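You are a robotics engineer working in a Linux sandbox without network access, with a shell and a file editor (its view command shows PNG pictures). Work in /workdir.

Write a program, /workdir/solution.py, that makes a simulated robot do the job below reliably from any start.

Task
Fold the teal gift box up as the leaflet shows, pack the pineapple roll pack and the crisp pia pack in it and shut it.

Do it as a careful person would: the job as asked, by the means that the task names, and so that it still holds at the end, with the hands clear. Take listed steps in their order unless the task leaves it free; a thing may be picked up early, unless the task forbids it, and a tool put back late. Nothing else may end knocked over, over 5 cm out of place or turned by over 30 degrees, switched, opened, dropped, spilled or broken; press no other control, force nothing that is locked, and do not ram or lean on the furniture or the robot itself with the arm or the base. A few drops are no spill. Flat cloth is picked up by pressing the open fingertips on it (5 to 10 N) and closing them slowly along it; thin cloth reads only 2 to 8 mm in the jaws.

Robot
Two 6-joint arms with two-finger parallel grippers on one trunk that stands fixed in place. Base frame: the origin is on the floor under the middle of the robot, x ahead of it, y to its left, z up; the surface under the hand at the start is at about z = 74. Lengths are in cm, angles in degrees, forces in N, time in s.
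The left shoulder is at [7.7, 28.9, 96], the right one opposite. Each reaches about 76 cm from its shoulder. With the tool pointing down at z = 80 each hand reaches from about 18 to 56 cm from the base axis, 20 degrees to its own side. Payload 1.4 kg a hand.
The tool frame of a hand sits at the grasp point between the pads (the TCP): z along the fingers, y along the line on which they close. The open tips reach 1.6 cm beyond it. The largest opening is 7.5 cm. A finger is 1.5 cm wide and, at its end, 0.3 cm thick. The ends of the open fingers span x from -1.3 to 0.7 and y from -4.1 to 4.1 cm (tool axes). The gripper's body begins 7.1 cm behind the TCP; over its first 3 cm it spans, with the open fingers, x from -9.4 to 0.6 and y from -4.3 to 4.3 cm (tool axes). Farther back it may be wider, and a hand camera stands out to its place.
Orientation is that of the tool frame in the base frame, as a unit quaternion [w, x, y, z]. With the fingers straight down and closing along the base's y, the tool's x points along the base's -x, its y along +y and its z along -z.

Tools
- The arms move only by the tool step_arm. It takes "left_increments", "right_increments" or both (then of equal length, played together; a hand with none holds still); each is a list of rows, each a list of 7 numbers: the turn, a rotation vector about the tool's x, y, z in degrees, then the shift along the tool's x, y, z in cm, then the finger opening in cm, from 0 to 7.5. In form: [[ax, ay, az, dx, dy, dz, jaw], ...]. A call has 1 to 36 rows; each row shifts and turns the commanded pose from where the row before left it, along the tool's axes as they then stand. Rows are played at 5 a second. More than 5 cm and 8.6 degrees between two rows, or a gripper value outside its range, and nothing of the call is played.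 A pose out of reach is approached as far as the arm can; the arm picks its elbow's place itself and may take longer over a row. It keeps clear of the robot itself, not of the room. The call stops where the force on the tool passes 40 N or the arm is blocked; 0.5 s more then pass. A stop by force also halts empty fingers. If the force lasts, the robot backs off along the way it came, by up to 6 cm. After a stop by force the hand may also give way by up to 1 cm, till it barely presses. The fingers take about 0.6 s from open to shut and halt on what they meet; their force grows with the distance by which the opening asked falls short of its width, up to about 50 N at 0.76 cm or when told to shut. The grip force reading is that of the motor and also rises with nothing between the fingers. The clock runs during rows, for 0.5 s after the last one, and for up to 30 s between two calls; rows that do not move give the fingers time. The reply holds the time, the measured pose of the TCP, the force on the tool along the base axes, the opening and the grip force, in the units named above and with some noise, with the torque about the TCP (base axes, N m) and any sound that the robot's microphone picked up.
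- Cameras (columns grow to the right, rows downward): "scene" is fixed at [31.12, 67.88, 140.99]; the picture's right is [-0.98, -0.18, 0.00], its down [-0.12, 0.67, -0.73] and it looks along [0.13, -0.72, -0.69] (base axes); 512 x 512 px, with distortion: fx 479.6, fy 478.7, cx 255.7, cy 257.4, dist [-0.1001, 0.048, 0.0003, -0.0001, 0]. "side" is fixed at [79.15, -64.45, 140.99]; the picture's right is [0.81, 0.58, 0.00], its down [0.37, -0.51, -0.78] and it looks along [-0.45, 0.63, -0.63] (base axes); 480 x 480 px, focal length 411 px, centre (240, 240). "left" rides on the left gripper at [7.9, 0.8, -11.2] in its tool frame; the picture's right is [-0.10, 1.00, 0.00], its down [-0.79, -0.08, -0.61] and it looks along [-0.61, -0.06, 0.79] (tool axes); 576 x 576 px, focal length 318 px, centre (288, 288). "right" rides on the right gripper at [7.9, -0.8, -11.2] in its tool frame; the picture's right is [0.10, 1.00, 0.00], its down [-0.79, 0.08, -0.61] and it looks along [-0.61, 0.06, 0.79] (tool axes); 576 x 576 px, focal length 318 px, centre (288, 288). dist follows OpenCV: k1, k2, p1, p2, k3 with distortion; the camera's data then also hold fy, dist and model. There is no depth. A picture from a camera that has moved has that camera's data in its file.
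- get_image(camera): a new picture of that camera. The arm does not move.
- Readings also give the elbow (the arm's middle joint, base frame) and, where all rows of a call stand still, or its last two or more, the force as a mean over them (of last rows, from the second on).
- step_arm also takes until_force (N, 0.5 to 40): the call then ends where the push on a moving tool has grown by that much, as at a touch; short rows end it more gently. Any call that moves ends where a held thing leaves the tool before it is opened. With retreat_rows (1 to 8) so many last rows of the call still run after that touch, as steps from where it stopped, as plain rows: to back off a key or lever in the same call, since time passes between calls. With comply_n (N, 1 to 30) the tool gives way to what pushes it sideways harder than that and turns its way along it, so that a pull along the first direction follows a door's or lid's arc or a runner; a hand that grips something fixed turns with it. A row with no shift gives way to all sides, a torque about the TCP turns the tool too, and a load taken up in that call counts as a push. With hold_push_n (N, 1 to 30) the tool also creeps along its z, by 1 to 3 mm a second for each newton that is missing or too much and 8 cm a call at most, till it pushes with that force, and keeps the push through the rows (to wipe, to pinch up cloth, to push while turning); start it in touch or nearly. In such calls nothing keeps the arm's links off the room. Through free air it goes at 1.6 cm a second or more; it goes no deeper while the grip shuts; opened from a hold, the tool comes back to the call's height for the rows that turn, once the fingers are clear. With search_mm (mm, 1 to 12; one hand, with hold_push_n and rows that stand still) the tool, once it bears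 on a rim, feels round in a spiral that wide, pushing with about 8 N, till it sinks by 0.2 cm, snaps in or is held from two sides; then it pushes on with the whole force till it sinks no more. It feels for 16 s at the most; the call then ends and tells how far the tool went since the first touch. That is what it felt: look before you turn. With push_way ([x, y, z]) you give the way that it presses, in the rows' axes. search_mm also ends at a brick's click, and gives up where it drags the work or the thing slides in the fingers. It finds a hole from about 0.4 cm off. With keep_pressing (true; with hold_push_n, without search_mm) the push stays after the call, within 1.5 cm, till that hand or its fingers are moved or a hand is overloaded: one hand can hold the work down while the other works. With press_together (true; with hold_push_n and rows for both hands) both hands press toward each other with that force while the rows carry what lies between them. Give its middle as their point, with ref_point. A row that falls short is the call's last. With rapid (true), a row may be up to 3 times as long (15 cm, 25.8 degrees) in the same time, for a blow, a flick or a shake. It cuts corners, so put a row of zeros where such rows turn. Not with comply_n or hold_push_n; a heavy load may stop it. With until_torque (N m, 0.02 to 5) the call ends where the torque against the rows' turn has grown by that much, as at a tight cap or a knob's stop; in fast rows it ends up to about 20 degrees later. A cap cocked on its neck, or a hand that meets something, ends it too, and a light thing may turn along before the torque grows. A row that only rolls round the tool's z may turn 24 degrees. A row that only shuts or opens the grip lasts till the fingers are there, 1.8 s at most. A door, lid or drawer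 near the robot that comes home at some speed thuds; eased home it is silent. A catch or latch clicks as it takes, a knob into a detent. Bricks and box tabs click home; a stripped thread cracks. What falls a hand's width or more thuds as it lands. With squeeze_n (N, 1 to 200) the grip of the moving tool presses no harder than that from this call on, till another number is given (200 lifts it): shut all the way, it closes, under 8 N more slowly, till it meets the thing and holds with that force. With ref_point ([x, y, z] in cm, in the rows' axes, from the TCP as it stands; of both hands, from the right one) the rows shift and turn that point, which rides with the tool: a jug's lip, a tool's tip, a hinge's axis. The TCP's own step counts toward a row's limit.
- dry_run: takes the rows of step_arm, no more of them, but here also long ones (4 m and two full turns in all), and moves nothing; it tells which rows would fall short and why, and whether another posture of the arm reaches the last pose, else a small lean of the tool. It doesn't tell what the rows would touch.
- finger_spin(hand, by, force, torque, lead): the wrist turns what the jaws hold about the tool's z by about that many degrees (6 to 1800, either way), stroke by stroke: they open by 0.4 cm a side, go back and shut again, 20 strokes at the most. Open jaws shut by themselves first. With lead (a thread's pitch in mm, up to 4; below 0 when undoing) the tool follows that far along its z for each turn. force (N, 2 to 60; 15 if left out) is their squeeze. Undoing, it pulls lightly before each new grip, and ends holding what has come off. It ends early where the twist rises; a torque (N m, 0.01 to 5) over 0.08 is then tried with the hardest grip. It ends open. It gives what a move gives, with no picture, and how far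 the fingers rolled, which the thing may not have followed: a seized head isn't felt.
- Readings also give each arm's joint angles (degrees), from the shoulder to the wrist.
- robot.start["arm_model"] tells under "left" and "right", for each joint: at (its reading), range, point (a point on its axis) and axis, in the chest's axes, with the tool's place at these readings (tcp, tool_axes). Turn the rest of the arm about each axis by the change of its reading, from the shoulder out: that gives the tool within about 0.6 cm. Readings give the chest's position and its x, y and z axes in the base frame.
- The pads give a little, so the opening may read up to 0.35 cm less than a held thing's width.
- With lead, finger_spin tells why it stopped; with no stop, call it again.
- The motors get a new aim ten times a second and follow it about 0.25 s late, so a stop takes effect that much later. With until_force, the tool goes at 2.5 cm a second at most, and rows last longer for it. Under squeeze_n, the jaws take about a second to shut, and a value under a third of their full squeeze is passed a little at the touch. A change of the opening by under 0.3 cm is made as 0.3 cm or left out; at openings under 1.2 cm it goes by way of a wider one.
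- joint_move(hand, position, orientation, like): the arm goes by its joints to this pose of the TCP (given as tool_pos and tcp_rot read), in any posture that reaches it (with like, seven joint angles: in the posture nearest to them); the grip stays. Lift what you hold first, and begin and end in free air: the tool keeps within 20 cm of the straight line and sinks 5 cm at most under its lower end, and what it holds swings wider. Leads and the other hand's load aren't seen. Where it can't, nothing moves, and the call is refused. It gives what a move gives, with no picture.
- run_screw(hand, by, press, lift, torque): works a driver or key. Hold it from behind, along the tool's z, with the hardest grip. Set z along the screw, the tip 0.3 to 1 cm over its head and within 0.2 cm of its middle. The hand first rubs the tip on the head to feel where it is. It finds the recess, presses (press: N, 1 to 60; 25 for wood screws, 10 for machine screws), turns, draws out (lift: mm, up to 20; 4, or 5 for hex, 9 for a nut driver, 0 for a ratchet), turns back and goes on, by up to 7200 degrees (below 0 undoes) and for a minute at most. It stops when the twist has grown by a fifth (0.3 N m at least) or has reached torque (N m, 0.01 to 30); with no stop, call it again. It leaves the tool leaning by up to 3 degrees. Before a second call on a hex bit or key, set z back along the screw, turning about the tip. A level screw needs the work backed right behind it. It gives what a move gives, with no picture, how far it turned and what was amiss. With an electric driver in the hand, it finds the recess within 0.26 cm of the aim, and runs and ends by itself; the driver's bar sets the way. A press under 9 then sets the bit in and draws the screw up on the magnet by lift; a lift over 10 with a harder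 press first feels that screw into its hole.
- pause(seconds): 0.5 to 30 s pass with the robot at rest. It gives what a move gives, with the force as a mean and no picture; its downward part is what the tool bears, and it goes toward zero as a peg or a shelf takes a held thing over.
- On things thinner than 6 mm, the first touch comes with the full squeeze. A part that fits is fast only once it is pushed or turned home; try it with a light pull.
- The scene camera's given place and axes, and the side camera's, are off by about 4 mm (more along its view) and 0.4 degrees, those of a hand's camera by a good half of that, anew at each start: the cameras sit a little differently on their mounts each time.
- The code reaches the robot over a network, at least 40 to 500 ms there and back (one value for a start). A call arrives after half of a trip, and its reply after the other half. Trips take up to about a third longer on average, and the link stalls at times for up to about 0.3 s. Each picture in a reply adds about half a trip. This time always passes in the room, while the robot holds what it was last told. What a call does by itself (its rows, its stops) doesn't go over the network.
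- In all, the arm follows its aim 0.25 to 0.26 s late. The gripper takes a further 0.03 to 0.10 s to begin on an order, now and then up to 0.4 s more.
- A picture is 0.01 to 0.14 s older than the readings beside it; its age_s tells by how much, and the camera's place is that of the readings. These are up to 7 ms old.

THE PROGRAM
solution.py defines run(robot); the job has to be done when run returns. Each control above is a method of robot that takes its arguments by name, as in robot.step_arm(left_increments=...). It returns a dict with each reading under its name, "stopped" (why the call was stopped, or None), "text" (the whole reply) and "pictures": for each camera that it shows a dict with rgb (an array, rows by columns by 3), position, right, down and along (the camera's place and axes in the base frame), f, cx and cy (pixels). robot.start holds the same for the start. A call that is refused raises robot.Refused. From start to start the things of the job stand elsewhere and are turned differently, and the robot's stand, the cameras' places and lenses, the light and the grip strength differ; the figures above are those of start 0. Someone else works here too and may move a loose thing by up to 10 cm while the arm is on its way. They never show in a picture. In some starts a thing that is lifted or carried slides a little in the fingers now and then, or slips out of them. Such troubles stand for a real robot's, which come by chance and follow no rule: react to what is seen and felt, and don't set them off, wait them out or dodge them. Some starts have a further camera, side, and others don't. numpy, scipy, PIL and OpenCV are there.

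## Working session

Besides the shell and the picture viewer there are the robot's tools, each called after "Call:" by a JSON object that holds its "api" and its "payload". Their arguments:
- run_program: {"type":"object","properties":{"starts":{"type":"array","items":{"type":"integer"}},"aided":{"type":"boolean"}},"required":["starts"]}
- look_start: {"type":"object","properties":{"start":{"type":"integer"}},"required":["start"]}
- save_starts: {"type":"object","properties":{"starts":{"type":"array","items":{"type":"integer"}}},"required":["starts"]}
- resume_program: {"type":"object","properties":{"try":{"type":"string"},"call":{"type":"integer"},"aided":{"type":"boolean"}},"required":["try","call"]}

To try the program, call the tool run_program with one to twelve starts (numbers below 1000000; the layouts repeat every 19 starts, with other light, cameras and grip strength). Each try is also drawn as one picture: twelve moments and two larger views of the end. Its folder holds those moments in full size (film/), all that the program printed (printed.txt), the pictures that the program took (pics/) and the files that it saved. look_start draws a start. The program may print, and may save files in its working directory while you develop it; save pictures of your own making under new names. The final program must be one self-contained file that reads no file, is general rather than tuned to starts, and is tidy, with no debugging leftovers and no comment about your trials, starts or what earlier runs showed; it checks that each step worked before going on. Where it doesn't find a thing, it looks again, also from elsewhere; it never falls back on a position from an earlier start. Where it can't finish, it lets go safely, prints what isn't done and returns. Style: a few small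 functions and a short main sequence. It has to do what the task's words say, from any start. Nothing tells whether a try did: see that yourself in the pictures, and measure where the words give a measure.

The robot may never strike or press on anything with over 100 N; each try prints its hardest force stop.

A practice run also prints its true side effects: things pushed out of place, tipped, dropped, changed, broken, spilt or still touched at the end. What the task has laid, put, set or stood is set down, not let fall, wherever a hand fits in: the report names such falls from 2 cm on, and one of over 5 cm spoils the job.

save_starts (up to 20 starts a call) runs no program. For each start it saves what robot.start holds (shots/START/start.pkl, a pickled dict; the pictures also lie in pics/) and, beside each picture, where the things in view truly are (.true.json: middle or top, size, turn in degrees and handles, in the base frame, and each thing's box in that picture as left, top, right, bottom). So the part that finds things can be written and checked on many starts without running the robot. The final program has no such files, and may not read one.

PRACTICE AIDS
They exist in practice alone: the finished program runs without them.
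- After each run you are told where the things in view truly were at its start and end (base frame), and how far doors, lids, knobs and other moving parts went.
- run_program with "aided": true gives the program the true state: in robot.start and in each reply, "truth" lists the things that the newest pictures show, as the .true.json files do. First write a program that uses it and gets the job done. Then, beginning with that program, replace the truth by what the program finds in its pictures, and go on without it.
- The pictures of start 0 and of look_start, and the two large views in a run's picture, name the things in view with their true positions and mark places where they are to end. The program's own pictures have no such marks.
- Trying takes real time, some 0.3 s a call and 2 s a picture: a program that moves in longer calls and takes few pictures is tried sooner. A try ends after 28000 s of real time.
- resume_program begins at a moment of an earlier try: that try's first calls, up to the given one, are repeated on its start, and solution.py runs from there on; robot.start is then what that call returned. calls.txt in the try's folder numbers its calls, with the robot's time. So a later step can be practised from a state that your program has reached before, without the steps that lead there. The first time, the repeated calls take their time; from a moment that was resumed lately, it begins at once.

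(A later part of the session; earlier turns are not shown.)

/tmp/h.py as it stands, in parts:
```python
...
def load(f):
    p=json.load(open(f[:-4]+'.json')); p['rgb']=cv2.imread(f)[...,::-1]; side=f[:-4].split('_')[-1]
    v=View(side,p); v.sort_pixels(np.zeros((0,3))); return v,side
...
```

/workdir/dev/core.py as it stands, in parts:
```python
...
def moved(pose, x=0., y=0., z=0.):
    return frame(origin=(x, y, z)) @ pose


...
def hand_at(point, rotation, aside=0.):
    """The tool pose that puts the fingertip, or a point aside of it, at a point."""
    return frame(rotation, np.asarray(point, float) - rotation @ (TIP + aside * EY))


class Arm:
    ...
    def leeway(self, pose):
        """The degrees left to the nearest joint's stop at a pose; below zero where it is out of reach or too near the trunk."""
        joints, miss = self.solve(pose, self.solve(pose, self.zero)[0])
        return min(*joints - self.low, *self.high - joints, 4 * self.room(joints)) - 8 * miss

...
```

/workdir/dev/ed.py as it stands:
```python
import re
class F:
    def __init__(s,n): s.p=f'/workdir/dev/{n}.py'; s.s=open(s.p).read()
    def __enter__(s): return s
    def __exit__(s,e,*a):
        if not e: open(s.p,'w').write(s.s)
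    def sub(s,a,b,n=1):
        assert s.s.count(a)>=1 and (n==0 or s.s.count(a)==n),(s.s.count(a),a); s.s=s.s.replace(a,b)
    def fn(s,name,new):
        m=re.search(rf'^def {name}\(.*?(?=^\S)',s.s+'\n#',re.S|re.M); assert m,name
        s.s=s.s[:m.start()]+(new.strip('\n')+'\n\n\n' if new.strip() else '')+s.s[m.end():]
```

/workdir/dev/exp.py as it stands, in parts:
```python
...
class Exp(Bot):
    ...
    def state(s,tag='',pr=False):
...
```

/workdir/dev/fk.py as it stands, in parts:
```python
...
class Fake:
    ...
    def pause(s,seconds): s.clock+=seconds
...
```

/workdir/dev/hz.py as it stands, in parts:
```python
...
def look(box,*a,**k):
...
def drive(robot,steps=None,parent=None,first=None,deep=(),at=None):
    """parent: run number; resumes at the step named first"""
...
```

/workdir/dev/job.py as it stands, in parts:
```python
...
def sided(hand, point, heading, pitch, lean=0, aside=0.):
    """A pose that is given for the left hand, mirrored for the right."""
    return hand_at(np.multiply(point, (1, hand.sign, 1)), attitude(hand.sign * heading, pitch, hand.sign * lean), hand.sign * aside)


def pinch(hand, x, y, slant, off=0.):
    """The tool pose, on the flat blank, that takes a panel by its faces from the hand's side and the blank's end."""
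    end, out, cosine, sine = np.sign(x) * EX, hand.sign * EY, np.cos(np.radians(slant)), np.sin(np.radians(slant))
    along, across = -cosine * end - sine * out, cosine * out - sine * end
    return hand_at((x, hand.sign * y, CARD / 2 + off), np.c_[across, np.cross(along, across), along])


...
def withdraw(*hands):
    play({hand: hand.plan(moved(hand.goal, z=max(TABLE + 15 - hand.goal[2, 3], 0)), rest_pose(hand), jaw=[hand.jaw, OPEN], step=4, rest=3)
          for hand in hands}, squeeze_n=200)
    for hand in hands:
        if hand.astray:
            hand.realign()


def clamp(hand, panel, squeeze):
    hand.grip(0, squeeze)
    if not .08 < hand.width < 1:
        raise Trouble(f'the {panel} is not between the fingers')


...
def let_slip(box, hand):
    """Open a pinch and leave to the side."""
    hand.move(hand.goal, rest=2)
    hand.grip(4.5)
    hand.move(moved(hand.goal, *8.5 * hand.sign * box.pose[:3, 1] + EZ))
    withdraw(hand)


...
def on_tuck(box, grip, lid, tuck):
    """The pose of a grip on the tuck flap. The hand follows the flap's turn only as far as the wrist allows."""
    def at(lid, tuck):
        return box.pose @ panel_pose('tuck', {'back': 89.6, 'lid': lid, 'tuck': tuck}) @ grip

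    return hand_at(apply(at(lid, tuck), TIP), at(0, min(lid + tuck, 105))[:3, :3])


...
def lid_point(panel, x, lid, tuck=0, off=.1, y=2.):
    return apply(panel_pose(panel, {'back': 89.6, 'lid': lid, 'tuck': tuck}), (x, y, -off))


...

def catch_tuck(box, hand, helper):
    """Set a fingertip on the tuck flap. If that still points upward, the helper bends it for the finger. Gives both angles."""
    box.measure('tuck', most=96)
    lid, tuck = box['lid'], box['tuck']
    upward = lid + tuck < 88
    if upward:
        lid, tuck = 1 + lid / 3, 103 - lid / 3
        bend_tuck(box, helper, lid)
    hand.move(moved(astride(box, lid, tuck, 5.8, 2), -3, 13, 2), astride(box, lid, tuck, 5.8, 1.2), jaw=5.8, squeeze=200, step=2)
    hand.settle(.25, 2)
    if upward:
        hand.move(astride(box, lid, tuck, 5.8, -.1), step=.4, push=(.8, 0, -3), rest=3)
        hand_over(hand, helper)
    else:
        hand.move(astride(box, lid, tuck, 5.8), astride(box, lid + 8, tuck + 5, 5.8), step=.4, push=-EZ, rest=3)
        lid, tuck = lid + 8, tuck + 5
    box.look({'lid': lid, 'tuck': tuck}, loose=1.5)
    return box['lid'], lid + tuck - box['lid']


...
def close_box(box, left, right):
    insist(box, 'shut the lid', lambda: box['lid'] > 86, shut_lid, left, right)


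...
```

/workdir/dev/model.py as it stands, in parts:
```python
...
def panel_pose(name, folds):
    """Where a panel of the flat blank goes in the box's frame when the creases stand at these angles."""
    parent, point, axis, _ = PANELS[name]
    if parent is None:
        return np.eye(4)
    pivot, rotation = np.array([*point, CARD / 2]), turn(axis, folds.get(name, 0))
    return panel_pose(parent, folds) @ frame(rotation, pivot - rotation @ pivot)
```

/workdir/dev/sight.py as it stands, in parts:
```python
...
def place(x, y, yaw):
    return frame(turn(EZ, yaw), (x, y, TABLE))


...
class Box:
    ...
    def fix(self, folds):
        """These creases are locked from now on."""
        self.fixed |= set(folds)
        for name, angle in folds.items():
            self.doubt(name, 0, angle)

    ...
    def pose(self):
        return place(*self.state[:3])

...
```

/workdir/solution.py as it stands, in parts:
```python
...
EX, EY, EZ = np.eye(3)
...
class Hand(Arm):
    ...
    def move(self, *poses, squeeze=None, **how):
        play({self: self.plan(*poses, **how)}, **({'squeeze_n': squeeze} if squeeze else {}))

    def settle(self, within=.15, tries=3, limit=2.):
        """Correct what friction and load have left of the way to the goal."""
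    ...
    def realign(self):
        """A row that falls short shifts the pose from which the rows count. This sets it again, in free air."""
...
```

```bash
cd /workdir && ls -d runs/15[6-9]* runs/16[0-9]* runs/17[0-1]* | tr '\n' ' '; for d in runs/144_start119 runs/144_start113; do echo $d; sed -n '/== close_box/,$p' $d/log.txt | grep '^#\|^==' | cut -c1-130 | head -24; done; sed -n '/    def look/,/    def calibrate_hands/p' dev/sight.py; sed -n 452,471p dev/job.py; sed -n 59,67p dev/core.py; grep -n "carry(" dev/job.py
```

```text
runs/156_start136 runs/156_start142 runs/156_start145 runs/156_start146 runs/157_start146 runs/158_start146 runs/159_start146 runs/160_start146 runs/161_start146 runs/162_start146 runs/163_start146 runs/164_start146 runs/165_start148 runs/165_start149 runs/165_start150 runs/165_start151 runs/165_start152 runs/165_start153 runs/165_start154 runs/165_start155 runs/165_start156 runs/165_start157 runs/165_start158 runs/165_start159 runs/166_start151 runs/167_start160 runs/167_start161 runs/167_start162 runs/167_start163 runs/167_start164 runs/167_start165 runs/167_start166 runs/167_start167 runs/167_start168 runs/167_start169 runs/167_start170 runs/167_start171 runs/168_start146 runs/168_start152 runs/168_start168 runs/168_start171 runs/169_start172 runs/169_start173 runs/169_start174 runs/169_start175 runs/169_start176 runs/169_start177 runs/169_start178 runs/169_start179 runs/169_start180 runs/169_start181 runs/169_start182 runs/169_start183 runs/170_start177 runs/171_start174 runs/144_start119
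== close_box after call 651 t=1039.2
#652 close_box>shut_lid:678 [43.1  0.6 -5.1] d[-0.4 -0.  -0.1] q0.85 lid=4. LW=100. RW=101.
#656 close_box>shut_lid:679 [43.1  0.5 -5.1] d[-0.4 -0.1 -0.1] q0.85 lid=4. LW=100. RW=101.
#665 bend_tuck>hold_tuck:568 [43.3  0.6 -5.1] d[-0.3 -0.  -0.1] q0.85 lid=4. LW=101. RW=101.
#682 shut_lid>guide_tuck:667 [46.2 -1.4 -2.8] d[-0.6 -0.1  0.2] q0.84 lid=30. LW=101. RW=101. tk=119/84
#688 shut_lid>guide_tuck:667 [49.3 -2.7 -5. ] d[-0.5 -0.1  1. ] q0.79 lid=49. LW=101. RW=101. tk=103?/74
#698 close_box:697 [48.8 -2.1 -3.2] d[-0.5  0.  -0.2] q0.82 lid=27. LW=100. RW=98/101 tk=122/50
#702 close_box>shut_lid:678 [48.8 -2.1 -3.1] d[-0.5  0.  -0.1] q0.82 lid=27. LW=100. RW=98/101 tk=122/50
#706 close_box>shut_lid:679 [48.8 -2.1 -3.2] d[-0.5  0.  -0.2] q0.81 lid=28/25 LW=100. RW=98/101 tk=49.
#715 bend_tuck>hold_tuck:568 [48.8 -2.1 -3.5] d[-0.5 -0.  -0.5] q0.79 lid=28. LW=100. RW=98/101 tk=48.
#733 shut_lid>guide_tuck:667 [53.2 -7.5 -6.8] d[-0.5 -0.1  0.2] q0.77 lid=25. LW=100. RW=98. tk=118/50
#743 close_box:697 [53.6 -7.5 -8.5] d[-0.5  0.  -0.5] q0.85 lid=24. LW=102. RW=100. tk=121/50
#747 close_box>shut_lid:678 [53.6 -7.5 -8.5] d[-0.5  0.  -0.5] q0.86 lid=24. LW=102. RW=100. tk=121/50
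#751 close_box>shut_lid:679 [53.6 -7.5 -8.5] d[-0.5  0.  -0.5] q0.86 lid=24. LW=101. RW=100. tk=114?/50
#763 shut_lid>guide_tuck:667 [51.7 -8.3 -6.5] d[-0.5  0.  -0.5] q0.88 lid=23. LW=101/96 RW=100. tk=117/30
#769 guide_tuck>back_up:624 [50.  -8.1 -8.5] d[-0.6  0.1  0.5] q0.92 lid=21/18 LW=101/96 RW=100. tk=117/31
#776 shut_lid>guide_tuck:667 [47.8 -8.7 -7.7] d[-0.5  0.1 -0.7] q0.85 lid=35/28 LW=101/89 RW=100. tk=121?/35
#783 shut_lid>guide_tuck:667 [46.5 -9.3 -6.3] d[-0.5 -0.  -0.3] q0.85 lid=41/39 LW=101/87 RW=100. tk=116/38
#793 close_box:697 [46.1 -9.5 -4.9] d[-0.5 -0.1  0.1] q0.80 lid=27. LW=89. RW=97/100 tk=118/47
== STOP could not shut the lid
runs/144_start113
== close_box after call 600 t=897.1
#601 close_box>shut_lid:678 [42.6  0.5  1.4] d[-0.1  0.1 -0.6] q0.85 LW=94. RW=94. tk=4/0
#605 close_box>shut_lid:679 [42.6  0.5  1.5] d[-0.1  0.1 -0.5] q0.84 LW=94. RW=94.
#614 bend_tuck>hold_tuck:568 [42.7  0.6  1.5] d[-0.1  0.2 -0.5] q0.84 LW=94. RW=94. tk=4.
#632 shut_lid>guide_tuck:667 [43.8  0.5  4.2] d[-0.1  0.2  0.2] q0.83 lid=10. LW=94. RW=94. tk=117.
#639 shut_lid>guide_tuck:667 [42.2  0.3  3.1] d[-0.   0.2  0.1] q0.83 lid=19/16 LW=94. RW=94. tk=119?/132
#645 guide_tuck>back_up:624 [40.9  0.4  1.7] d[-0.1  0.2  0.7] q0.89 lid=17/13 LW=94. RW=94. tk=119/133
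#652 shut_lid>guide_tuck:667 [37.5  0.   2.5] d[0.  0.2 0.5] q0.81 lid=21/19 LW=94/89 RW=94. tk=121?/130
#662 close_box:697 [36.9 -0.1  3.8] d[-0.1  0.2  0.8] q0.82 lid=11/8 LW=100?/89 RW=93?. tk=115/80
#666 close_box>shut_lid:678 [36.9 -0.1  3.9] d[-0.1  0.2  0.9] q0.83 lid=11. LW=100/89 RW=93. tk=115/80
#670 close_box>shut_lid:679 [36.9 -0.1  3.8] d[-0.1  0.2  0.8] q0.81 lid=11/8 LW=100/89 RW=93. tk=79.
#683 shut_lid>guide_tuck:667 [33.9  0.1  3.2] d[ 0.   0.3 -0.8] q0.74 lid=5. LW=100/89 RW=93. tk=123/130
#693 close_box:697 [34.   0.5  2.9] d[-0.   0.3 -0.1] q0.80 lid=6. LW=96?/89 RW=98?/94 tk=118/65
#697 close_box>shut_lid:678 [34.   0.5  2.8] d[-0.   0.3 -0.2] q0.80 lid=6. LW=96/89 RW=98/94 tk=118/65
#701 close_box>shut_lid:679 [34.   0.4  2.7] d[-0.   0.2 -0.3] q0.80 lid=6. LW=96/89 RW=99/94 tk=66.
#709 bend_tuck>hold_tuck:568 [34.2  0.4  2.3] d[-0.   0.2  0.3] q0.81 lid=6. LW=96/89 RW=98/94 tk=65.
#725 shut_lid>guide_tuck:667 [35.4 -1.1  5.5] d[0.  0.2 0.5] q0.83 lid=15. LW=96/89 RW=98/94 tk=114.
#732 shut_lid>guide_tuck:667 [34.3 -1.9  4.5] d[-0.   0.2  0.5] q0.78 lid=22. LW=96/89 RW=98/94 tk=127/130
#738 guide_tuck>back_up:624 [33.8 -1.9  4.5] d[-0.1  0.3  0.5] q0.90 lid=21. LW=96/89 RW=99/94 tk=127/130
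#745 shut_lid>guide_tuck:667 [32.5 -2.4  5.1] d[-0.   0.3  1.1] q0.84 lid=33/31 LW=95/89 RW=99/94 tk=125?/133
#752 shut_lid>guide_tuck:667 [31.9 -2.7  4.8] d[-0.1  0.2 -0.2] q0.88 lid=30. LW=95/85 RW=99/94 tk=123/131
#762 close_box:697 [31.8 -2.8  4.4] d[-0.1  0.1 -0.6] q0.82 lid=17/14 LW=95?/85 RW=103?/94 tk=132?/80
== STOP could not shut the lid
    def look(self, expected=None, loose=1., creep=2., reaches=(16, 10, 6, 4, 3), cameras=None):
        """Measure the box anew. It may have slid, its creases may have crept, and some should now be as expected."""
        self.photograph(cameras)
        expected = expected or {}
        for name in set(FOLDS) - self.fixed:
            self.doubt(name, 15 if name in expected else creep, expected.get(name))
        for name, spread in SLIDE.items() if loose else ():
            self.doubt(name, loose * spread, expected.get(name))
        before = self.state.copy(), self.covariance.copy()
        self.fit(self.views, reaches)
        if not self.fits():
            near = self.state, self.covariance
            self.state, self.covariance = before
            self.search(self.views, 12.5, 40)
            for name, spread in SLIDE.items():
                self.doubt(name, spread)
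            self.fit(self.views, reaches)
            if self.cover(self.state) < self.cover(near[0]) + 20:
                self.state, self.covariance = near

    def measure(self, name, most=125):
        """Check the angle of a flap that may stand before other card, by the bare brown of its cut edge."""
        points, ways = along_outline(np.array([(x, y, CARD / 2) for x, y in PANELS[name][3]]), .4)
        across = points[:, None] + np.cross(ways, EZ)[:, None] * np.array([.8, .3, .15, 0, -.15, -.3])[:, None]

        def brown(view, angle):
            pixels = view.project(apply(self.pose @ panel_pose(name, {**self.folds, name: angle}), across))[0]
            tint = sample(view.red, pixels) / np.maximum(sample(view.green, pixels), 1)
            return np.clip(tint[:, 1:].max(1) - tint[:, 0] - .06, 0, .2) @ (sample(view.evidence, pixels[:, 0]) > .5)

        def merit(angle):
            rims = box_rims(self.pose, {**self.folds, name: angle})
            return sum(brown(view, angle) + .3 * view.covered(rims).sum() for view in self.views)

        best = max(range(-25, most, 3), key=merit)
        if abs(best - self[name]) > 10:
            self.doubt(name, 3, best)

    def calibrate_hands(self, final=False):
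def of_side(hand, folds):
    return {f'{hand.side} {part}': angle for part, angle in folds.items()}


def side_pose(box, hand, y, z, lean, jaw=0, *_):
    """The pose across a side of the box, with the inner fingertip at this place."""
    deep = np.interp(z, (1.5, 4.6), (1, 0)) * (y < 9)
    return box.pose @ sided(hand, (-2.1 + .8 * deep, y, z), 0, np.interp(y, (14, 19.5), (36 - 5 * deep, 20)), -lean, -jaw / 2)


def press_tabs(box, hand, squeeze, lean):
    """Pinch a rolled side at its foot and shear it, so that its tabs go down into their slots."""
    hand.move(side_pose(box, hand, 7.8, 1.6, 0), jaw=0, squeeze=squeeze, rest=8)
    if not .4 < hand.width < 2:
        raise Trouble('the side is not between the fingers')
    hand.move(side_pose(box, hand, 8, 1.5, -lean), push=-8 * EZ, swing=2.5, rest=5)
    hand.move(side_pose(box, hand, 8, 1.7, 2 - lean), rest=2)
    hand.move(hand.goal, side_pose(box, hand, 7.7, 1.8, 0), jaw=3, swing=4)


def attitude(heading, pitch=25, lean=0):
    """Fingers down, tilted to point along the heading by pitch and to its left by lean."""
    return turn(EZ, heading) @ turn(EX, lean) @ turn(EY, -pitch) @ DOWN


def hand_at(point, rotation, aside=0.):
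    """The tool pose that puts the fingertip, or a point aside of it, at a point."""
    return frame(rotation, np.asarray(point, float) - rotation @ (TIP + aside * EY))

298:def carry(box, hand, x, within=(1.3, 5)):
329:    carry(box, left, 35.7)
376:    carry(box, left, 42.7)
438:        carry(box, left, 42.5, (2.2, 6))
509:        carry(box, left, 42.5, (2.2, 6))
553:    carry(box, left, 40.4)
```

```bash
cd /workdir && sed -n 1,24p dev/job.py && cat > /tmp/reach.py <<'E'
import sys,pickle; sys.path.insert(0,'/workdir/dev')
from job import *
import job
n,b=pickle.load(open('runs/144_start119/at_close_box.pkl','rb')); box=pickle.loads(b)
print(box.fixed, box.filled, box.folds, len(box.state), list(box.__dict__))
L,R=box.hands.values(); L.other,R.other=R,L
for pos in (43,0,0),(48,0,-23),(48,0,20),(52,-6,-8),(37,0,4):
    box.state[:3]=pos
    print(pos,'press L/R',[[round(H.leeway(box.pose@sided(H,(-4.4,7.8,6.2),-90,p))) for p in (40,50,60)] for H in (L,R)])
    for lid,tuck in (45,0),(45,25),(28,50),(8,80),(45,45),(50,62),(-30,30),(-30,0):
        def at(H,aside,slant): return on_tuck(box,pinch(H,26.2,4.8+aside,slant),lid,tuck)
        print('   ',lid,tuck,[[round(H.leeway(p)) for p in (moved(at(H,13,50),x=-4),at(H,6,70),at(H,0,77))] for H in (L,R)], at(R,0,77)[:3,3].round(0))
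E
dev/py /tmp/reach.py; dev/harness "[survey,park_packs,set_up]"
```

```text
from sight import *

PACKS = {'yellow': 'pineapple roll pack', 'red': 'crisp pia pack'}
SNUG = {'yellow': [5.14], 'red': np.arange(5.68, 5, -.1)}
PACK_GRIPS = [(along, pitch, lean) for lean in (0, 5, -5) for along in (0, 2.5, -2.5, 5, -5) for pitch in (38, 25, 12, 0, -10, -20)]
SURVEY = [((-70, 15, -30), (38, 22, 9)), ((-50, 50, -45), (32, 12, 9)), ((-10, 55, -15), (40, 14, 11)),
          ((10, -10, -15), (40, 14, 17)), ((-80, 0, 0), (46, 22, 17)), ((-80, 50, 45), (42, 20, 13))]

EAR_WAYS = {  # x, y, z, heading, pitch, lean
    'back': [(9.7, 12.4, 3.3, -90, 60, 20), (6.3, 12.3, 3.3, -90, 60, 18), (4, 11.5, 3.1, -88, 58, 13), (2.5, 10, 2.8, -77, 53, 9),
             (2.2, 8.2, 2.7, -65, 50, 5), (2.5, 6.4, 2.5, -55, 50, 5), (3.4, 5.2, 2.2, -45, 50, 5)],
    'front': [(-9, 12.2, 1.3, -90, 48, 22), (-5.6, 12.2, 1.3, -90, 48, 22), (-4, 11.6, 1.8, -90, 48, 18), (-2.9, 10.2, 2.6, -90, 50, 10),
              (-2.6, 8.3, 2.9, -90, 50, 3), (-3, 6.4, 2.7, -90, 50, 0), (-4, 5.1, 2.3, -90, 50, 0)]}
SIDE_RISE = [  # y, z, lean, opening, inward force, upward force
    (17.2, 3.3, 45, 0, .8, .5), (15.8, 5.6, 45, 0, .6, .6), (13.8, 7.5, 42, 3.5, .7, .5), (11.4, 8.8, 42, 6, .8, .2),
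    (8.6, 9.3, 42, 6.5, 1, -.2), (6.25, 9.05, 42, 6.5, 1.2, -.8)]
SIDE_CATCH = [(10.6, 12, 45, 7.5, 0, 0), (10.2, 8.3, 45, 7.5, 0, 0), (7.2, 8.5, 45, 7.5, .5, .5), (5.6, 9.3, 44, 7.3, 1.2, .3)]
SIDE_ROLL = [(5.1, 8.3, 38, 6, 1.1, -1.6), (4.25, 7.1, 28, 5.6, .4, -2), (3.8, 5.4, 18, 5.3, -.3, -2.2), (4.15, 3.35, 8, 4.65, 0, -2),
             (4.85, 2.15, 3, 3.9, 0, -1.5), (5.7, 1.6, 0, 3, 0, -1)]
LATCHED = {'outer': 89.6, 'top': 81, 'inner': 98.5, 'front ear': 90, 'back ear': 90}
SPRUNG = {'outer': 51, 'top': 40, 'inner': 70}
WING_WAY = [  # x, y, heading, lean
    (8.6, 11.1, -90, 0), (5.6, 11.1, -90, 0), (3.7, 10.6, -85, 5), (2.6, 9.3, -75, 5),
    (2.4, 7.4, -65, 5), (2.7, 5.6, -55, 5), (3.3, 4.7, -50, 5), (4.15, 4.1, -45, 5)]
{'left outer', 'left back ear', 'front', 'left front ear', 'right back ear', 'right top', 'left inner', 'left top', 'right front ear', 'back', 'right inner', 'right outer'} True {'front': np.float64(89.5), 'back': np.float64(89.6), 'lid': np.float64(3.546331583027298), 'tuck': np.float64(3.094103097118211), 'left front ear': np.float64(90.0), 'left back ear': np.float64(90.0), 'left wing': np.float64(100.23534806634292), 'left outer': np.float64(89.6), 'left top': np.float64(81.0), 'left inner': np.float64(98.5), 'right front ear': np.float64(90.0), 'right back ear': np.float64(90.0), 'right wing': np.float64(101.56969738455427), 'right outer': np.float64(89.6), 'right top': np.float64(81.0), 'right inner': np.float64(98.5)} 79 ['robot', 'hands', 'cameras', 'mounts', 'given_mounts', 'names', 'prior', 'state', 'covariance', 'views', 'fixed', 'filled']
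(43, 0, 0) press L/R [[48, 38, 28], [48, 38, 27]]
    45 0 [[-4, 21, 23], [-4, 20, 22]] [38. -6. 91.]
    45 25 [[-25, 1, -1], [-26, 1, -1]] [37. -6. 90.]
    28 50 [[-20, -1, -1], [-21, -1, -1]] [40. -6. 91.]
    8 80 [[-12, -3, -2], [-12, -3, -2]] [44. -6. 92.]
    45 45 [[-31, -9, -8], [-31, -9, -8]] [37. -6. 88.]
    50 62 [[-40, -17, -14], [-40, -17, -14]] [37. -6. 86.]
    -30 30 [[10, 15, 11], [10, 15, 10]] [55. -6. 94.]
    -30 0 [[-18, -10, -2], [-18, -10, -2]] [57. -6. 93.]
(48, 0, -23) press L/R [[20, 13, 4], [52, 43, 35]]
    45 0 [[-7, -11, -7], [-24, 3, 15]] [41. -4. 91.]
    45 25 [[-3, -8, -6], [-43, -10, -3]] [41. -3. 90.]
    28 50 [[2, -6, -5], [-40, -4, -3]] [43. -4. 91.]
    8 80 [[9, -5, -36], [-32, -6, -4]] [46. -6. 92.]
    45 45 [[-1, -8, -18], [-54, -21, -11]] [40. -3. 88.]
    50 62 [[-11, -8, -7], [-65, -29, -18]] [40. -3. 86.]
    -30 30 [[-25, -25, -17], [38, 25, 26]] [ 56. -10.  94.]
    -30 0 [[-49, -36, -27], [0, 14, 17]] [ 58. -11.  93.]
(48, 0, 20) press L/R [[54, 45, 38], [24, 18, 10]]
    45 0 [[-20, 8, 16], [-4, -8, -4]] [46. -7. 91.]
    45 25 [[-41, -6, -3], [-1, -5, -3]] [45. -7. 90.]
    28 50 [[-37, -4, -3], [8, -3, -3]] [47. -7. 91.]
    8 80 [[-28, -6, -3], [6, -3, -36]] [51. -5. 92.]
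    45 45 [[-54, -17, -11], [-2, -5, -19]] [45. -8. 88.]
    50 62 [[-65, -24, -18], [-11, -9, -8]] [44. -8. 86.]
    -30 30 [[38, 23, 24], [-22, -22, -15]] [61. -2. 94.]
    -30 0 [[-3, 14, 15], [-46, -33, -24]] [63. -1. 93.]
(52, -6, -8) press L/R [[41, 36, 26], [47, 37, 27]]
    45 0 [[30, 18, 16], [17, 19, 20]] [ 46. -11.  91.]
    45 25 [[21, 19, 19], [-7, 10, 5]] [ 46. -11.  90.]
    28 50 [[12, 19, 18], [0, 6, 5]] [ 48. -11.  91.]
    8 80 [[0, 13, 16], [-5, 0, 3]] [ 52. -12.  92.]
    45 45 [[-8, -2, -1], [-19, -6, -5]] [ 45. -11.  88.]
    50 62 [[-19, -8, -27], [-25, -13, -10]] [ 45. -11.  86.]
    -30 30 [[-16, -15, -11], [-2, -3, 10]] [ 63. -14.  94.]
    -30 0 [[-39, -30, -25], [-25, -16, -8]] [ 65. -14.  93.]
(37, 0, 4) press L/R [[36, 32, 26], [42, 37, 26]]
    45 0 [[-38, -11, -4], [-18, 7, 7]] [33. -6. 91.]
    45 25 [[-59, -23, -17], [-35, -11, -6]] [32. -6. 90.]
    28 50 [[-53, -16, -9], [-31, -4, -3]] [34. -6. 91.]
    8 80 [[-39, -7, -6], [-23, -4, -3]] [38. -6. 92.]
    45 45 [[-69, -27, -24], [-52, -17, -11]] [32. -6. 88.]
    50 62 [[-99, -35, -28], [-101, -26, -26]] [31. -6. 86.]
    -30 30 [[26, 16, 14], [13, 14, 9]] [49. -5. 94.]
    -30 0 [[-9, 0, 7], [-15, -7, 5]] [51. -5. 93.]
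import sys; sys.path.insert(0,'/workdir/dev')
import hz
from job import *
def run(robot): hz.drive(robot,[survey,park_packs,set_up])
```

Call:
{"api": "run_program", "payload": {"starts": [201], "aided": true}}

```text
start 201: the program ran to its end; ended at 197 s after 170 calls; force stops 0; side effects: none; picture: runs/181_start201/film.png
truly, at the start (base frame, cm): teal gift box middle [33.3, 8.8, 74.1], turned -84.0 degrees; pineapple roll pack middle [29.5, 43.4, 74.9], turned 21.0 degrees; teal gift box inside top [33.7, 8.9, 74.3], turned -84.0 degrees; crisp pia pack middle [33.8, -28.7, 74.9], turned -17.0 degrees; teal gift box right front ear middle [25.7, -2.7, 74.1], turned to -0.0 degrees (shut 90.0, open 0.0); teal gift box right wall top middle [35.0, -5.9, 74.1], turned to 0.0 degrees (shut 90.0, open 0.0); teal gift box right outer wall middle [34.6, -2.5, 74.1], turned to -0.0 degrees (shut 90.0, open 0.0); teal gift box right inner wall middle [35.3, -9.2, 74.1], turned to 0.0 degrees (shut 90.0, open 0.0); teal gift box front wall middle [24.5, 7.9, 74.1], turned to 0.0 degrees (shut 90.0, open 0.0); teal gift box left wall top middle [31.7, 23.5, 74.1], turned to 0.0 degrees (shut 90.0, open 0.0); teal gift box left inner wall middle [31.3, 26.8, 74.1], turned to 0.0 degrees (shut 90.0, open 0.0); teal gift box left outer wall middle [32.1, 20.2, 74.1], turned to -0.0 degrees (shut 90.0, open 0.0); teal gift box left back ear middle [40.9, 20.4, 74.1], turned to 0.0 degrees (shut 90.0, open 0.0); teal gift box right back ear middle [43.3, -0.7, 74.1], turned to 0.0 degrees (shut 90.0, open 0.0); teal gift box left front ear middle [23.4, 18.4, 74.1], turned to -0.0 degrees (shut 90.0, open 0.0); teal gift box left lid wing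 middle [50.0, 20.2, 74.1], turned to 0.0 degrees (shut 90.0, open 0.0)
truly, at the end (base frame, cm): teal gift box middle [32.0, 1.4, 74.2], turned -92.0 degrees; pineapple roll pack middle [37.8, 39.7, 74.9], turned -1.0 degrees; teal gift box inside top [32.4, 1.4, 74.3], turned -92.0 degrees; crisp pia pack middle [37.4, -39.6, 74.9], turned 0.0 degrees; teal gift box left inner wall middle [32.5, 19.5, 74.2], turned to 0.0 degrees (shut 90.0, open 0.0); teal gift box right inner wall middle [31.5, -16.7, 74.2], turned to 0.0 degrees (shut 90.0, open 0.0); teal gift box left wall top middle [32.4, 16.2, 74.2], turned to 0.0 degrees (shut 90.0, open 0.0); teal gift box right wall top middle [31.6, -13.4, 74.2], turned to 0.0 degrees (shut 90.0, open 0.0); teal gift box left outer wall middle [32.3, 12.8, 74.2], turned to 0.0 degrees (shut 90.0, open 0.0); teal gift box right outer wall middle [31.7, -10.0, 74.2], turned to 0.0 degrees (shut 90.0, open 0.0); teal gift box left back ear middle [41.1, 11.8, 74.2], turned to 0.0 degrees (shut 90.0, open 0.0); teal gift box left front ear middle [23.5, 12.3, 74.2], turned to 0.0 degrees (shut 90.0, open 0.0); teal gift box right back ear middle [40.5, -9.4, 74.2], turned to 0.0 degrees (shut 90.0, open 0.0); teal gift box right front ear middle [22.9, -9.0, 74.2], turned to 0.0 degrees (shut 90.0, open 0.0); teal gift box left lid wing middle [50.1, 10.4, 74.2], turned to -0.0 degrees (shut 90.0, open 0.0); teal gift box right lid wing middle [49.6, -8.5, 74.2], turned to -0.0 degrees (shut 90.0, open 0.0)
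truly, parts that move: teal gift box right front ear turns from 90 (shut) to 0 (open) degrees: -0 at the start, -0 to -0 on the way, 0 at the end; teal gift box right wall top turns from 90 (shut) to 0 (open) degrees: 0 at the start, 0 to 0 on the way, 0 at the end; teal gift box right outer wall turns from 90 (shut) to 0 (open) degrees: -0 at the start, -0 to -0 on the way, 0 at the end; teal gift box right inner wall turns from 90 (shut) to 0 (open) degrees: 0 at the start, 0 to 0 on the way, 0 at the end; teal gift box front wall turns from 90 (shut) to 0 (open) degrees: 0 at the start, 0 to 0 on the way, 0 at the end; teal gift box left wall top turns from 90 (shut) to 0 (open) degrees: 0 at the start, 0 to 0 on the way, 0 at the end; teal gift box left inner wall turns from 90 (shut) to 0 (open) degrees: 0 at the start, 0 to 0 on the way, 0 at the end; teal gift box left outer wall turns from 90 (shut) to 0 (open) degrees: -0 at the start, -0 to -0 on the way, 0 at the end
```

```bash
cd /workdir && sed -n 119,135p dev/core.py && cat > /tmp/reach.py <<'E'
import sys,pickle; sys.path.insert(0,'/workdir/dev')
from job import *
import job
n,b=pickle.load(open('runs/144_start119/at_close_box.pkl','rb')); box=pickle.loads(b)
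L,R=box.hands.values(); L.other,R.other=R,L
for cap,slant in (45,65),(45,77),(55,77),(55,88),(35,60):
  print('cap',cap,'slant',slant)
  for pos in (43,0,0),(48,0,-23),(48,0,20),(52,-6,-8),(37,0,4),(46,-9,-5):
    box.state[:3]=pos; o=[]
    for H in L,R:
        def at(lid,tuck,y=4.8):
            return box.pose@hand_at(lid_point('tuck',25.6,lid,tuck,0,H.sign*y),(panel_pose('lid',{'back':89.6,'lid':np.clip(lid+tuck,0,cap)})@pinch(H,1,0,slant))[:3,:3])
        o.append([min(round(H.leeway(at(l,t,y))) for y in ((11,4.8) if l>=0 else (4.8,))) for l,t in ((45,0),(28,50),(8,80),(50,62),(-25,25),(0,0))])
    print('  ',pos,*o)
E
dev/py /tmp/reach.py
```

```text
    def solve(self, pose, near):
        """The joint readings at which the tool truly has this pose, and by how much they miss it."""
        offset = self.error[:6] + self.droop(near)
        joints, miss = self.invert(frame(origin=-self.error[6:]) @ pose, near + offset, offset)
        return joints - self.error[:6] - self.droop(joints - offset), miss

    def leeway(self, pose):
        """The degrees left to the nearest joint's stop at a pose; below zero where it is out of reach or too near the trunk."""
        joints, miss = self.solve(pose, self.solve(pose, self.zero)[0])
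        return min(*joints - self.low, *self.high - joints, 4 * self.room(joints)) - 8 * miss

    def room(self, joints):
        """How far hand, camera and wrist stay clear of the trunk."""
        pose, _, pivots = self.chain(joints)
        x, y, z = apply(pose, BULK[:, :3]).T
        return min(*x - BULK[:, 3] + np.maximum(np.abs(y) - 46, 0) + 4.8 * (z > 88.5), pivots[3, 0] - 19.9)

cap 45 slant 65
   (43, 0, 0) [20, 26, 26, 15, 22, 20] [20, 26, 25, 15, 22, 20]
   (48, 0, -23) [-8, -7, -5, -8, -21, -19] [4, 11, 24, 0, 34, 31]
   (48, 0, 20) [8, 15, 27, 3, 33, 30] [-5, -4, -3, -5, -18, -16]
   (52, -6, -8) [24, 23, 23, 24, -15, -9] [26, 25, 25, 26, -1, 19]
   (37, 0, 4) [-11, -3, 12, -16, 25, 21] [2, 10, 22, -3, 21, 19]
   (46, -9, -5) [34, 33, 31, 32, -3, 22] [17, 17, 18, 17, 20, 10]
cap 45 slant 77
   (43, 0, 0) [11, 11, 10, 11, 11, 8] [11, 10, 10, 11, 10, 7]
   (48, 0, -23) [-15, -14, -12, -15, -17, -19] [7, 14, 23, -1, 27, 23]
   (48, 0, 20) [11, 18, 26, 0, 25, 20] [-12, -11, -10, -12, -15, -16]
   (52, -6, -8) [9, 9, 9, 9, -10, -5] [10, 10, 10, 10, 10, 7]
   (37, 0, 4) [-4, 4, 16, -10, 14, 9] [7, 7, 7, 4, 9, 7]
   (46, -9, -5) [18, 18, 17, 19, 14, 10] [0, 0, 3, -1, 7, -1]
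cap 55 slant 77
   (43, 0, 0) [11, 11, 11, 5, 11, 8] [11, 11, 10, 5, 10, 7]
   (48, 0, -23) [-15, -13, -12, -15, -17, -19] [7, 8, 15, -4, 27, 23]
   (48, 0, 20) [11, 10, 18, -3, 25, 20] [-12, -10, -9, -12, -15, -16]
   (52, -6, -8) [9, 9, 9, 9, -10, -5] [10, 10, 10, 11, 10, 7]
   (37, 0, 4) [-4, -1, 14, -13, 14, 9] [7, 7, 7, -1, 9, 7]
   (46, -9, -5) [18, 19, 18, 15, 14, 10] [0, 1, 3, -1, 7, -1]
cap 55 slant 88
   (43, 0, 0) [-2, -2, -2, -2, 3, -3] [-2, -2, -2, -2, 3, -3]
   (48, 0, -23) [-22, -22, -20, -23, -15, -19] [-3, -2, 0, -8, 23, 18]
   (48, 0, 20) [-2, -2, 2, -7, 20, 15] [-19, -19, -18, -21, -12, -17]
   (52, -6, -8) [-3, -3, -3, -3, -4, -4] [-2, -2, -2, -2, 2, -3]
   (37, 0, 4) [-2, -2, 0, -6, 7, 0] [-5, -5, -5, -5, 0, -3]
   (46, -9, -5) [6, 6, 5, 1, 7, 2] [-9, -9, -8, -10, -3, -5]
cap 35 slant 60
   (43, 0, 0) [26, 32, 31, 21, 27, 25] [26, 31, 30, 21, 27, 25]
   (48, 0, -23) [-4, -4, -2, -5, -22, -19] [11, 18, 31, 6, 38, 36]
   (48, 0, 20) [15, 22, 34, 10, 36, 34] [-2, -1, 0, -2, -19, -16]
   (52, -6, -8) [29, 29, 28, 29, -18, -10] [31, 30, 30, 31, -3, 16]
   (37, 0, 4) [-5, 3, 18, -10, 30, 27] [8, 16, 28, 2, 26, 24]
   (46, -9, -5) [38, 37, 36, 38, -5, 19] [24, 24, 24, 24, 17, 11]
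```

```bash
cd /workdir && cat > /tmp/e.py <<'E'
import sys; sys.path.insert(0,'/workdir/dev')
from ed import *
with F('job') as f:
    f.sub('''def catch_tuck(box, hand, helper):''','''def reopen_lid(box, hand):
    """Stand a sunken lid up again while the other hand presses on a side wall, and set the box straight by it."""
    def at(pose, lid, tuck, y=4.6):
        grip = panel_pose('lid', {'back': 89.6, 'lid': np.clip(lid + tuck, 0, 42)}) @ pinch(hand, 1, 0, 65)
        return pose @ hand_at(lid_point('tuck', 25.4, lid, tuck, 0, hand.sign * y), grip[:3, :3])

    def hold(y, z):
        return box.pose @ sided(helper, (-4.6, y, z), -90, 48)

    helper = hand.other
    helper.move(hold(15, 11), hold(8, 7.3), jaw=0, squeeze=200)
    helper.settle(.2, 2)
    helper.move(hold(7.8, 6.2), push=-5 * EZ, step=.3, rest=3)
    box.look()
    hand.move(*[at(box.pose, box['lid'], box['tuck'], y) for y in (16, 11)], jaw=6, squeeze=200)
    hand.move(at(box.pose, box['lid'], box['tuck']), step=1.5)
    hand.settle(.3, 1)
    clamp(hand, 'tuck flap', 50)
    hand.move(*[at(box.pose, lid, max(-lid, 0)) for lid in np.linspace(box['lid'], -25, 8)], step=.7)
    hand.settle(.3, 1)
    box.robot.pause(seconds=10)
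    hand.move(at(box.pose, -12, 12), at(box.pose, 0, 0), step=1)
    helper.move(hold(8, 7.3), hold(15, 11))
    withdraw(helper)
    hand.move(at(place(42.5, 0, 0), 0, 0), step=.7, swing=3)
    hand.settle(.3, 1)
    let_slip(box, hand)
    box.look(dict(x=42.5, y=0, yaw=0, lid=0, tuck=0))


def catch_tuck(box, hand, helper):''')
    f.sub('''    lid, tuck = box['lid'], box['tuck']
    upward = lid + tuck < 88
''','''    upward = box['lid'] + box['tuck'] < 88
    if upward and box['lid'] > 15:
        reopen_lid(box, box.hands['left' if box['yaw'] > 4 else 'right'])
    lid, tuck = box['lid'], box['tuck']
''')
E
python3 /tmp/e.py; sed -n 776,792p runs/180_start201/calls.txt | tr '\n' ';'
cat > /tmp/probe_lid.py <<'E'
import sys,pickle; sys.path.insert(0,'/workdir/dev')
import hz, job
from job import *
def probe(box,L,R):
    old=pickle.loads(pickle.load(open('/workdir/runs/144_start119/at_close_box.pkl','rb'))[1])
    for H in L,R: H.realign()
    box.fix({n:old[n] for n in old.fixed}); box.filled=True
    box.look({'x':47,'y':0,'yaw':-20,'lid':40,'tuck':0,'left wing':97,'right wing':97})
    box.look()
    close_box(box,L,R)
def run(robot): hz.drive(robot,[probe],parent='181',first='end',deep=('reopen_lid',))
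E
cp /tmp/probe_lid.py solution.py; grep -n "filled" dev/sight.py dev/job.py
for f in $(grep -l "shut_lid" runs/*/log.txt); do grep "^#.*close_box>shut_lid" $f | grep -E "lid=(2[0-9]|[3-5][0-9])[./ ].*tk=([5-7][0-9])[./ ]" | head -1 | cut -c1-120 | sed "s|^|$f $(tail -1 $f | cut -c1-22) |"; done
```

```text
776 1161.7 s step_arm;777 1163.1 s step_arm;778 1164.8 s step_arm;779 1167.8 s step_arm;780 1168.0 s get_image;781 1168.2 s get_image;782 1168.5 s get_image;783 1168.7 s get_image;784 1169.4 s get_image;785 1169.8 s get_image;786 1170.0 s get_image;787 1170.2 s get_image;788 1171.1 s get_image;789 1171.3 s get_image;790 1171.5 s get_image;791 1171.8 s get_image;792 1176.2 s step_arm;dev/sight.py:159:        self.views, self.fixed, self.filled = [], set(), False
dev/sight.py:215:        contents = [apply(self.pose, (0, 0, 2))] if self.filled else []
dev/job.py:554:    box.filled = True
runs/100_start14/log.txt == STOP could not shut #706 close_box>shut_lid:592 [43.4  1.7  4.8] d[-0.6  0.3 -0.2] q0.75 lid=38. LW=94. RW=92/95 tk=63.
runs/102_start14/log.txt == STOP could not shut #723 close_box>shut_lid:597 [42.6  2.5 -0.9] d[-0.5  0.2  0.1] q0.82 lid=54/49 LW=93. RW=92/95 tk=65/67
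runs/104_start14/log.txt == STOP could not shut #764 close_box>shut_lid:627 [44.7  2.5 -6.5] d[-0.6  0.2  0.5] q0.67 lid=55. LW=94. RW=92/95 tk=55.
runs/105_start2/log.txt == STOP could not shut #706 close_box>shut_lid:625 [48.9  1.2 -7.8] d[-0.2  0.3  0.2] q0.68 LT=81/86 LI=98/93 lid=50/47 LW=90. RW=96. tk=57.
```

Call:
{"api": "resume_program", "payload": {"try": "180_start201", "call": 783, "aided": true}}

```text
start 201: the program ran to its end; ended at 1825 s after 549 calls; force stops 0; side effects: none; picture: runs/182_start201/film.png
truly, at the start (base frame, cm): teal gift box middle [33.3, 8.8, 74.1], turned -84.0 degrees; pineapple roll pack middle [29.5, 43.4, 74.9], turned 21.0 degrees; teal gift box inside top [33.7, 8.9, 74.3], turned -84.0 degrees; crisp pia pack middle [33.8, -28.7, 74.9], turned -17.0 degrees; teal gift box right front ear middle [25.7, -2.7, 74.1], turned to -0.0 degrees (shut 90.0, open 0.0); teal gift box right wall top middle [35.0, -5.9, 74.1], turned to 0.0 degrees (shut 90.0, open 0.0); teal gift box right outer wall middle [34.6, -2.5, 74.1], turned to -0.0 degrees (shut 90.0, open 0.0); teal gift box right inner wall middle [35.3, -9.2, 74.1], turned to 0.0 degrees (shut 90.0, open 0.0); teal gift box front wall middle [24.5, 7.9, 74.1], turned to 0.0 degrees (shut 90.0, open 0.0); teal gift box left wall top middle [31.7, 23.5, 74.1], turned to 0.0 degrees (shut 90.0, open 0.0); teal gift box left inner wall middle [31.3, 26.8, 74.1], turned to 0.0 degrees (shut 90.0, open 0.0); teal gift box left outer wall middle [32.1, 20.2, 74.1], turned to -0.0 degrees (shut 90.0, open 0.0); teal gift box left back ear middle [40.9, 20.4, 74.1], turned to 0.0 degrees (shut 90.0, open 0.0); teal gift box right back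 ear middle [43.3, -0.7, 74.1], turned to 0.0 degrees (shut 90.0, open 0.0); teal gift box left front ear middle [23.4, 18.4, 74.1], turned to -0.0 degrees (shut 90.0, open 0.0); teal gift box left lid wing middle [50.0, 20.2, 74.1], turned to 0.0 degrees (shut 90.0, open 0.0)
truly, at the end (base frame, cm): teal gift box left wall top middle [46.8, 9.3, 80.3], turned to 78.8 degrees (shut 90.0, open 0.0); teal gift box right wall top middle [44.0, -6.5, 80.3], turned to 86.3 degrees (shut 90.0, open 0.0); teal gift box left outer wall middle [46.8, 9.6, 77.2], turned to 89.7 degrees (shut 90.0, open 0.0); teal gift box left inner wall middle [46.7, 9.0, 77.4], turned to 100.4 degrees (shut 90.0, open 0.0); teal gift box right outer wall middle [44.0, -6.8, 77.2], turned to 89.6 degrees (shut 90.0, open 0.0); teal gift box right inner wall middle [44.1, -6.1, 77.3], turned to 93.1 degrees (shut 90.0, open 0.0); teal gift box right lid wing middle [44.2, -5.4, 77.8], turned to 97.3 degrees (shut 90.0, open 0.0); teal gift box front wall middle [39.5, 2.4, 77.2], turned to 89.2 degrees (shut 90.0, open 0.0); teal gift box lid middle [45.4, 1.4, 80.0], turned to 91.1 degrees (shut 90.0, open 0.0); teal gift box back wall middle [51.1, 0.4, 77.2], turned to 91.2 degrees (shut 90.0, open 0.0)
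truly, parts that move: teal gift box right front ear turns from 90 (shut) to 0 (open) degrees: -0 at the start, -26.5 to 153 on the way, 89.5 at the end; teal gift box right wall top turns from 90 (shut) to 0 (open) degrees: 0 at the start, 0 to 98.8 on the way, 86.3 at the end; teal gift box right outer wall turns from 90 (shut) to 0 (open) degrees: -0 at the start, -0.1 to 90.4 on the way, 89.6 at the end; teal gift box right inner wall turns from 90 (shut) to 0 (open) degrees: 0 at the start, 0 to 108.8 on the way, 93.1 at the end; teal gift box front wall turns from 90 (shut) to 0 (open) degrees: 0 at the start, 0 to 147.6 on the way, 89.2 at the end; teal gift box left wall top turns from 90 (shut) to 0 (open) degrees: 0 at the start, 0 to 81.3 on the way, 78.8 at the end; teal gift box left inner wall turns from 90 (shut) to 0 (open) degrees: 0 at the start, 0 to 111.2 on the way, 100.4 at the end; teal gift box left outer wall turns from 90 (shut) to 0 (open) degrees: -0 at the start, -0.2 to 90.5 on the way, 89.7 at the end
Trouble while trying to shut the lid: the lid or its tuck flap has not followed the fingers
Trouble while trying to shut the lid: the lid or its tuck flap has not followed the fingers
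Trouble while trying to shut the lid: the lid or its tuck flap has not followed the fingers
```

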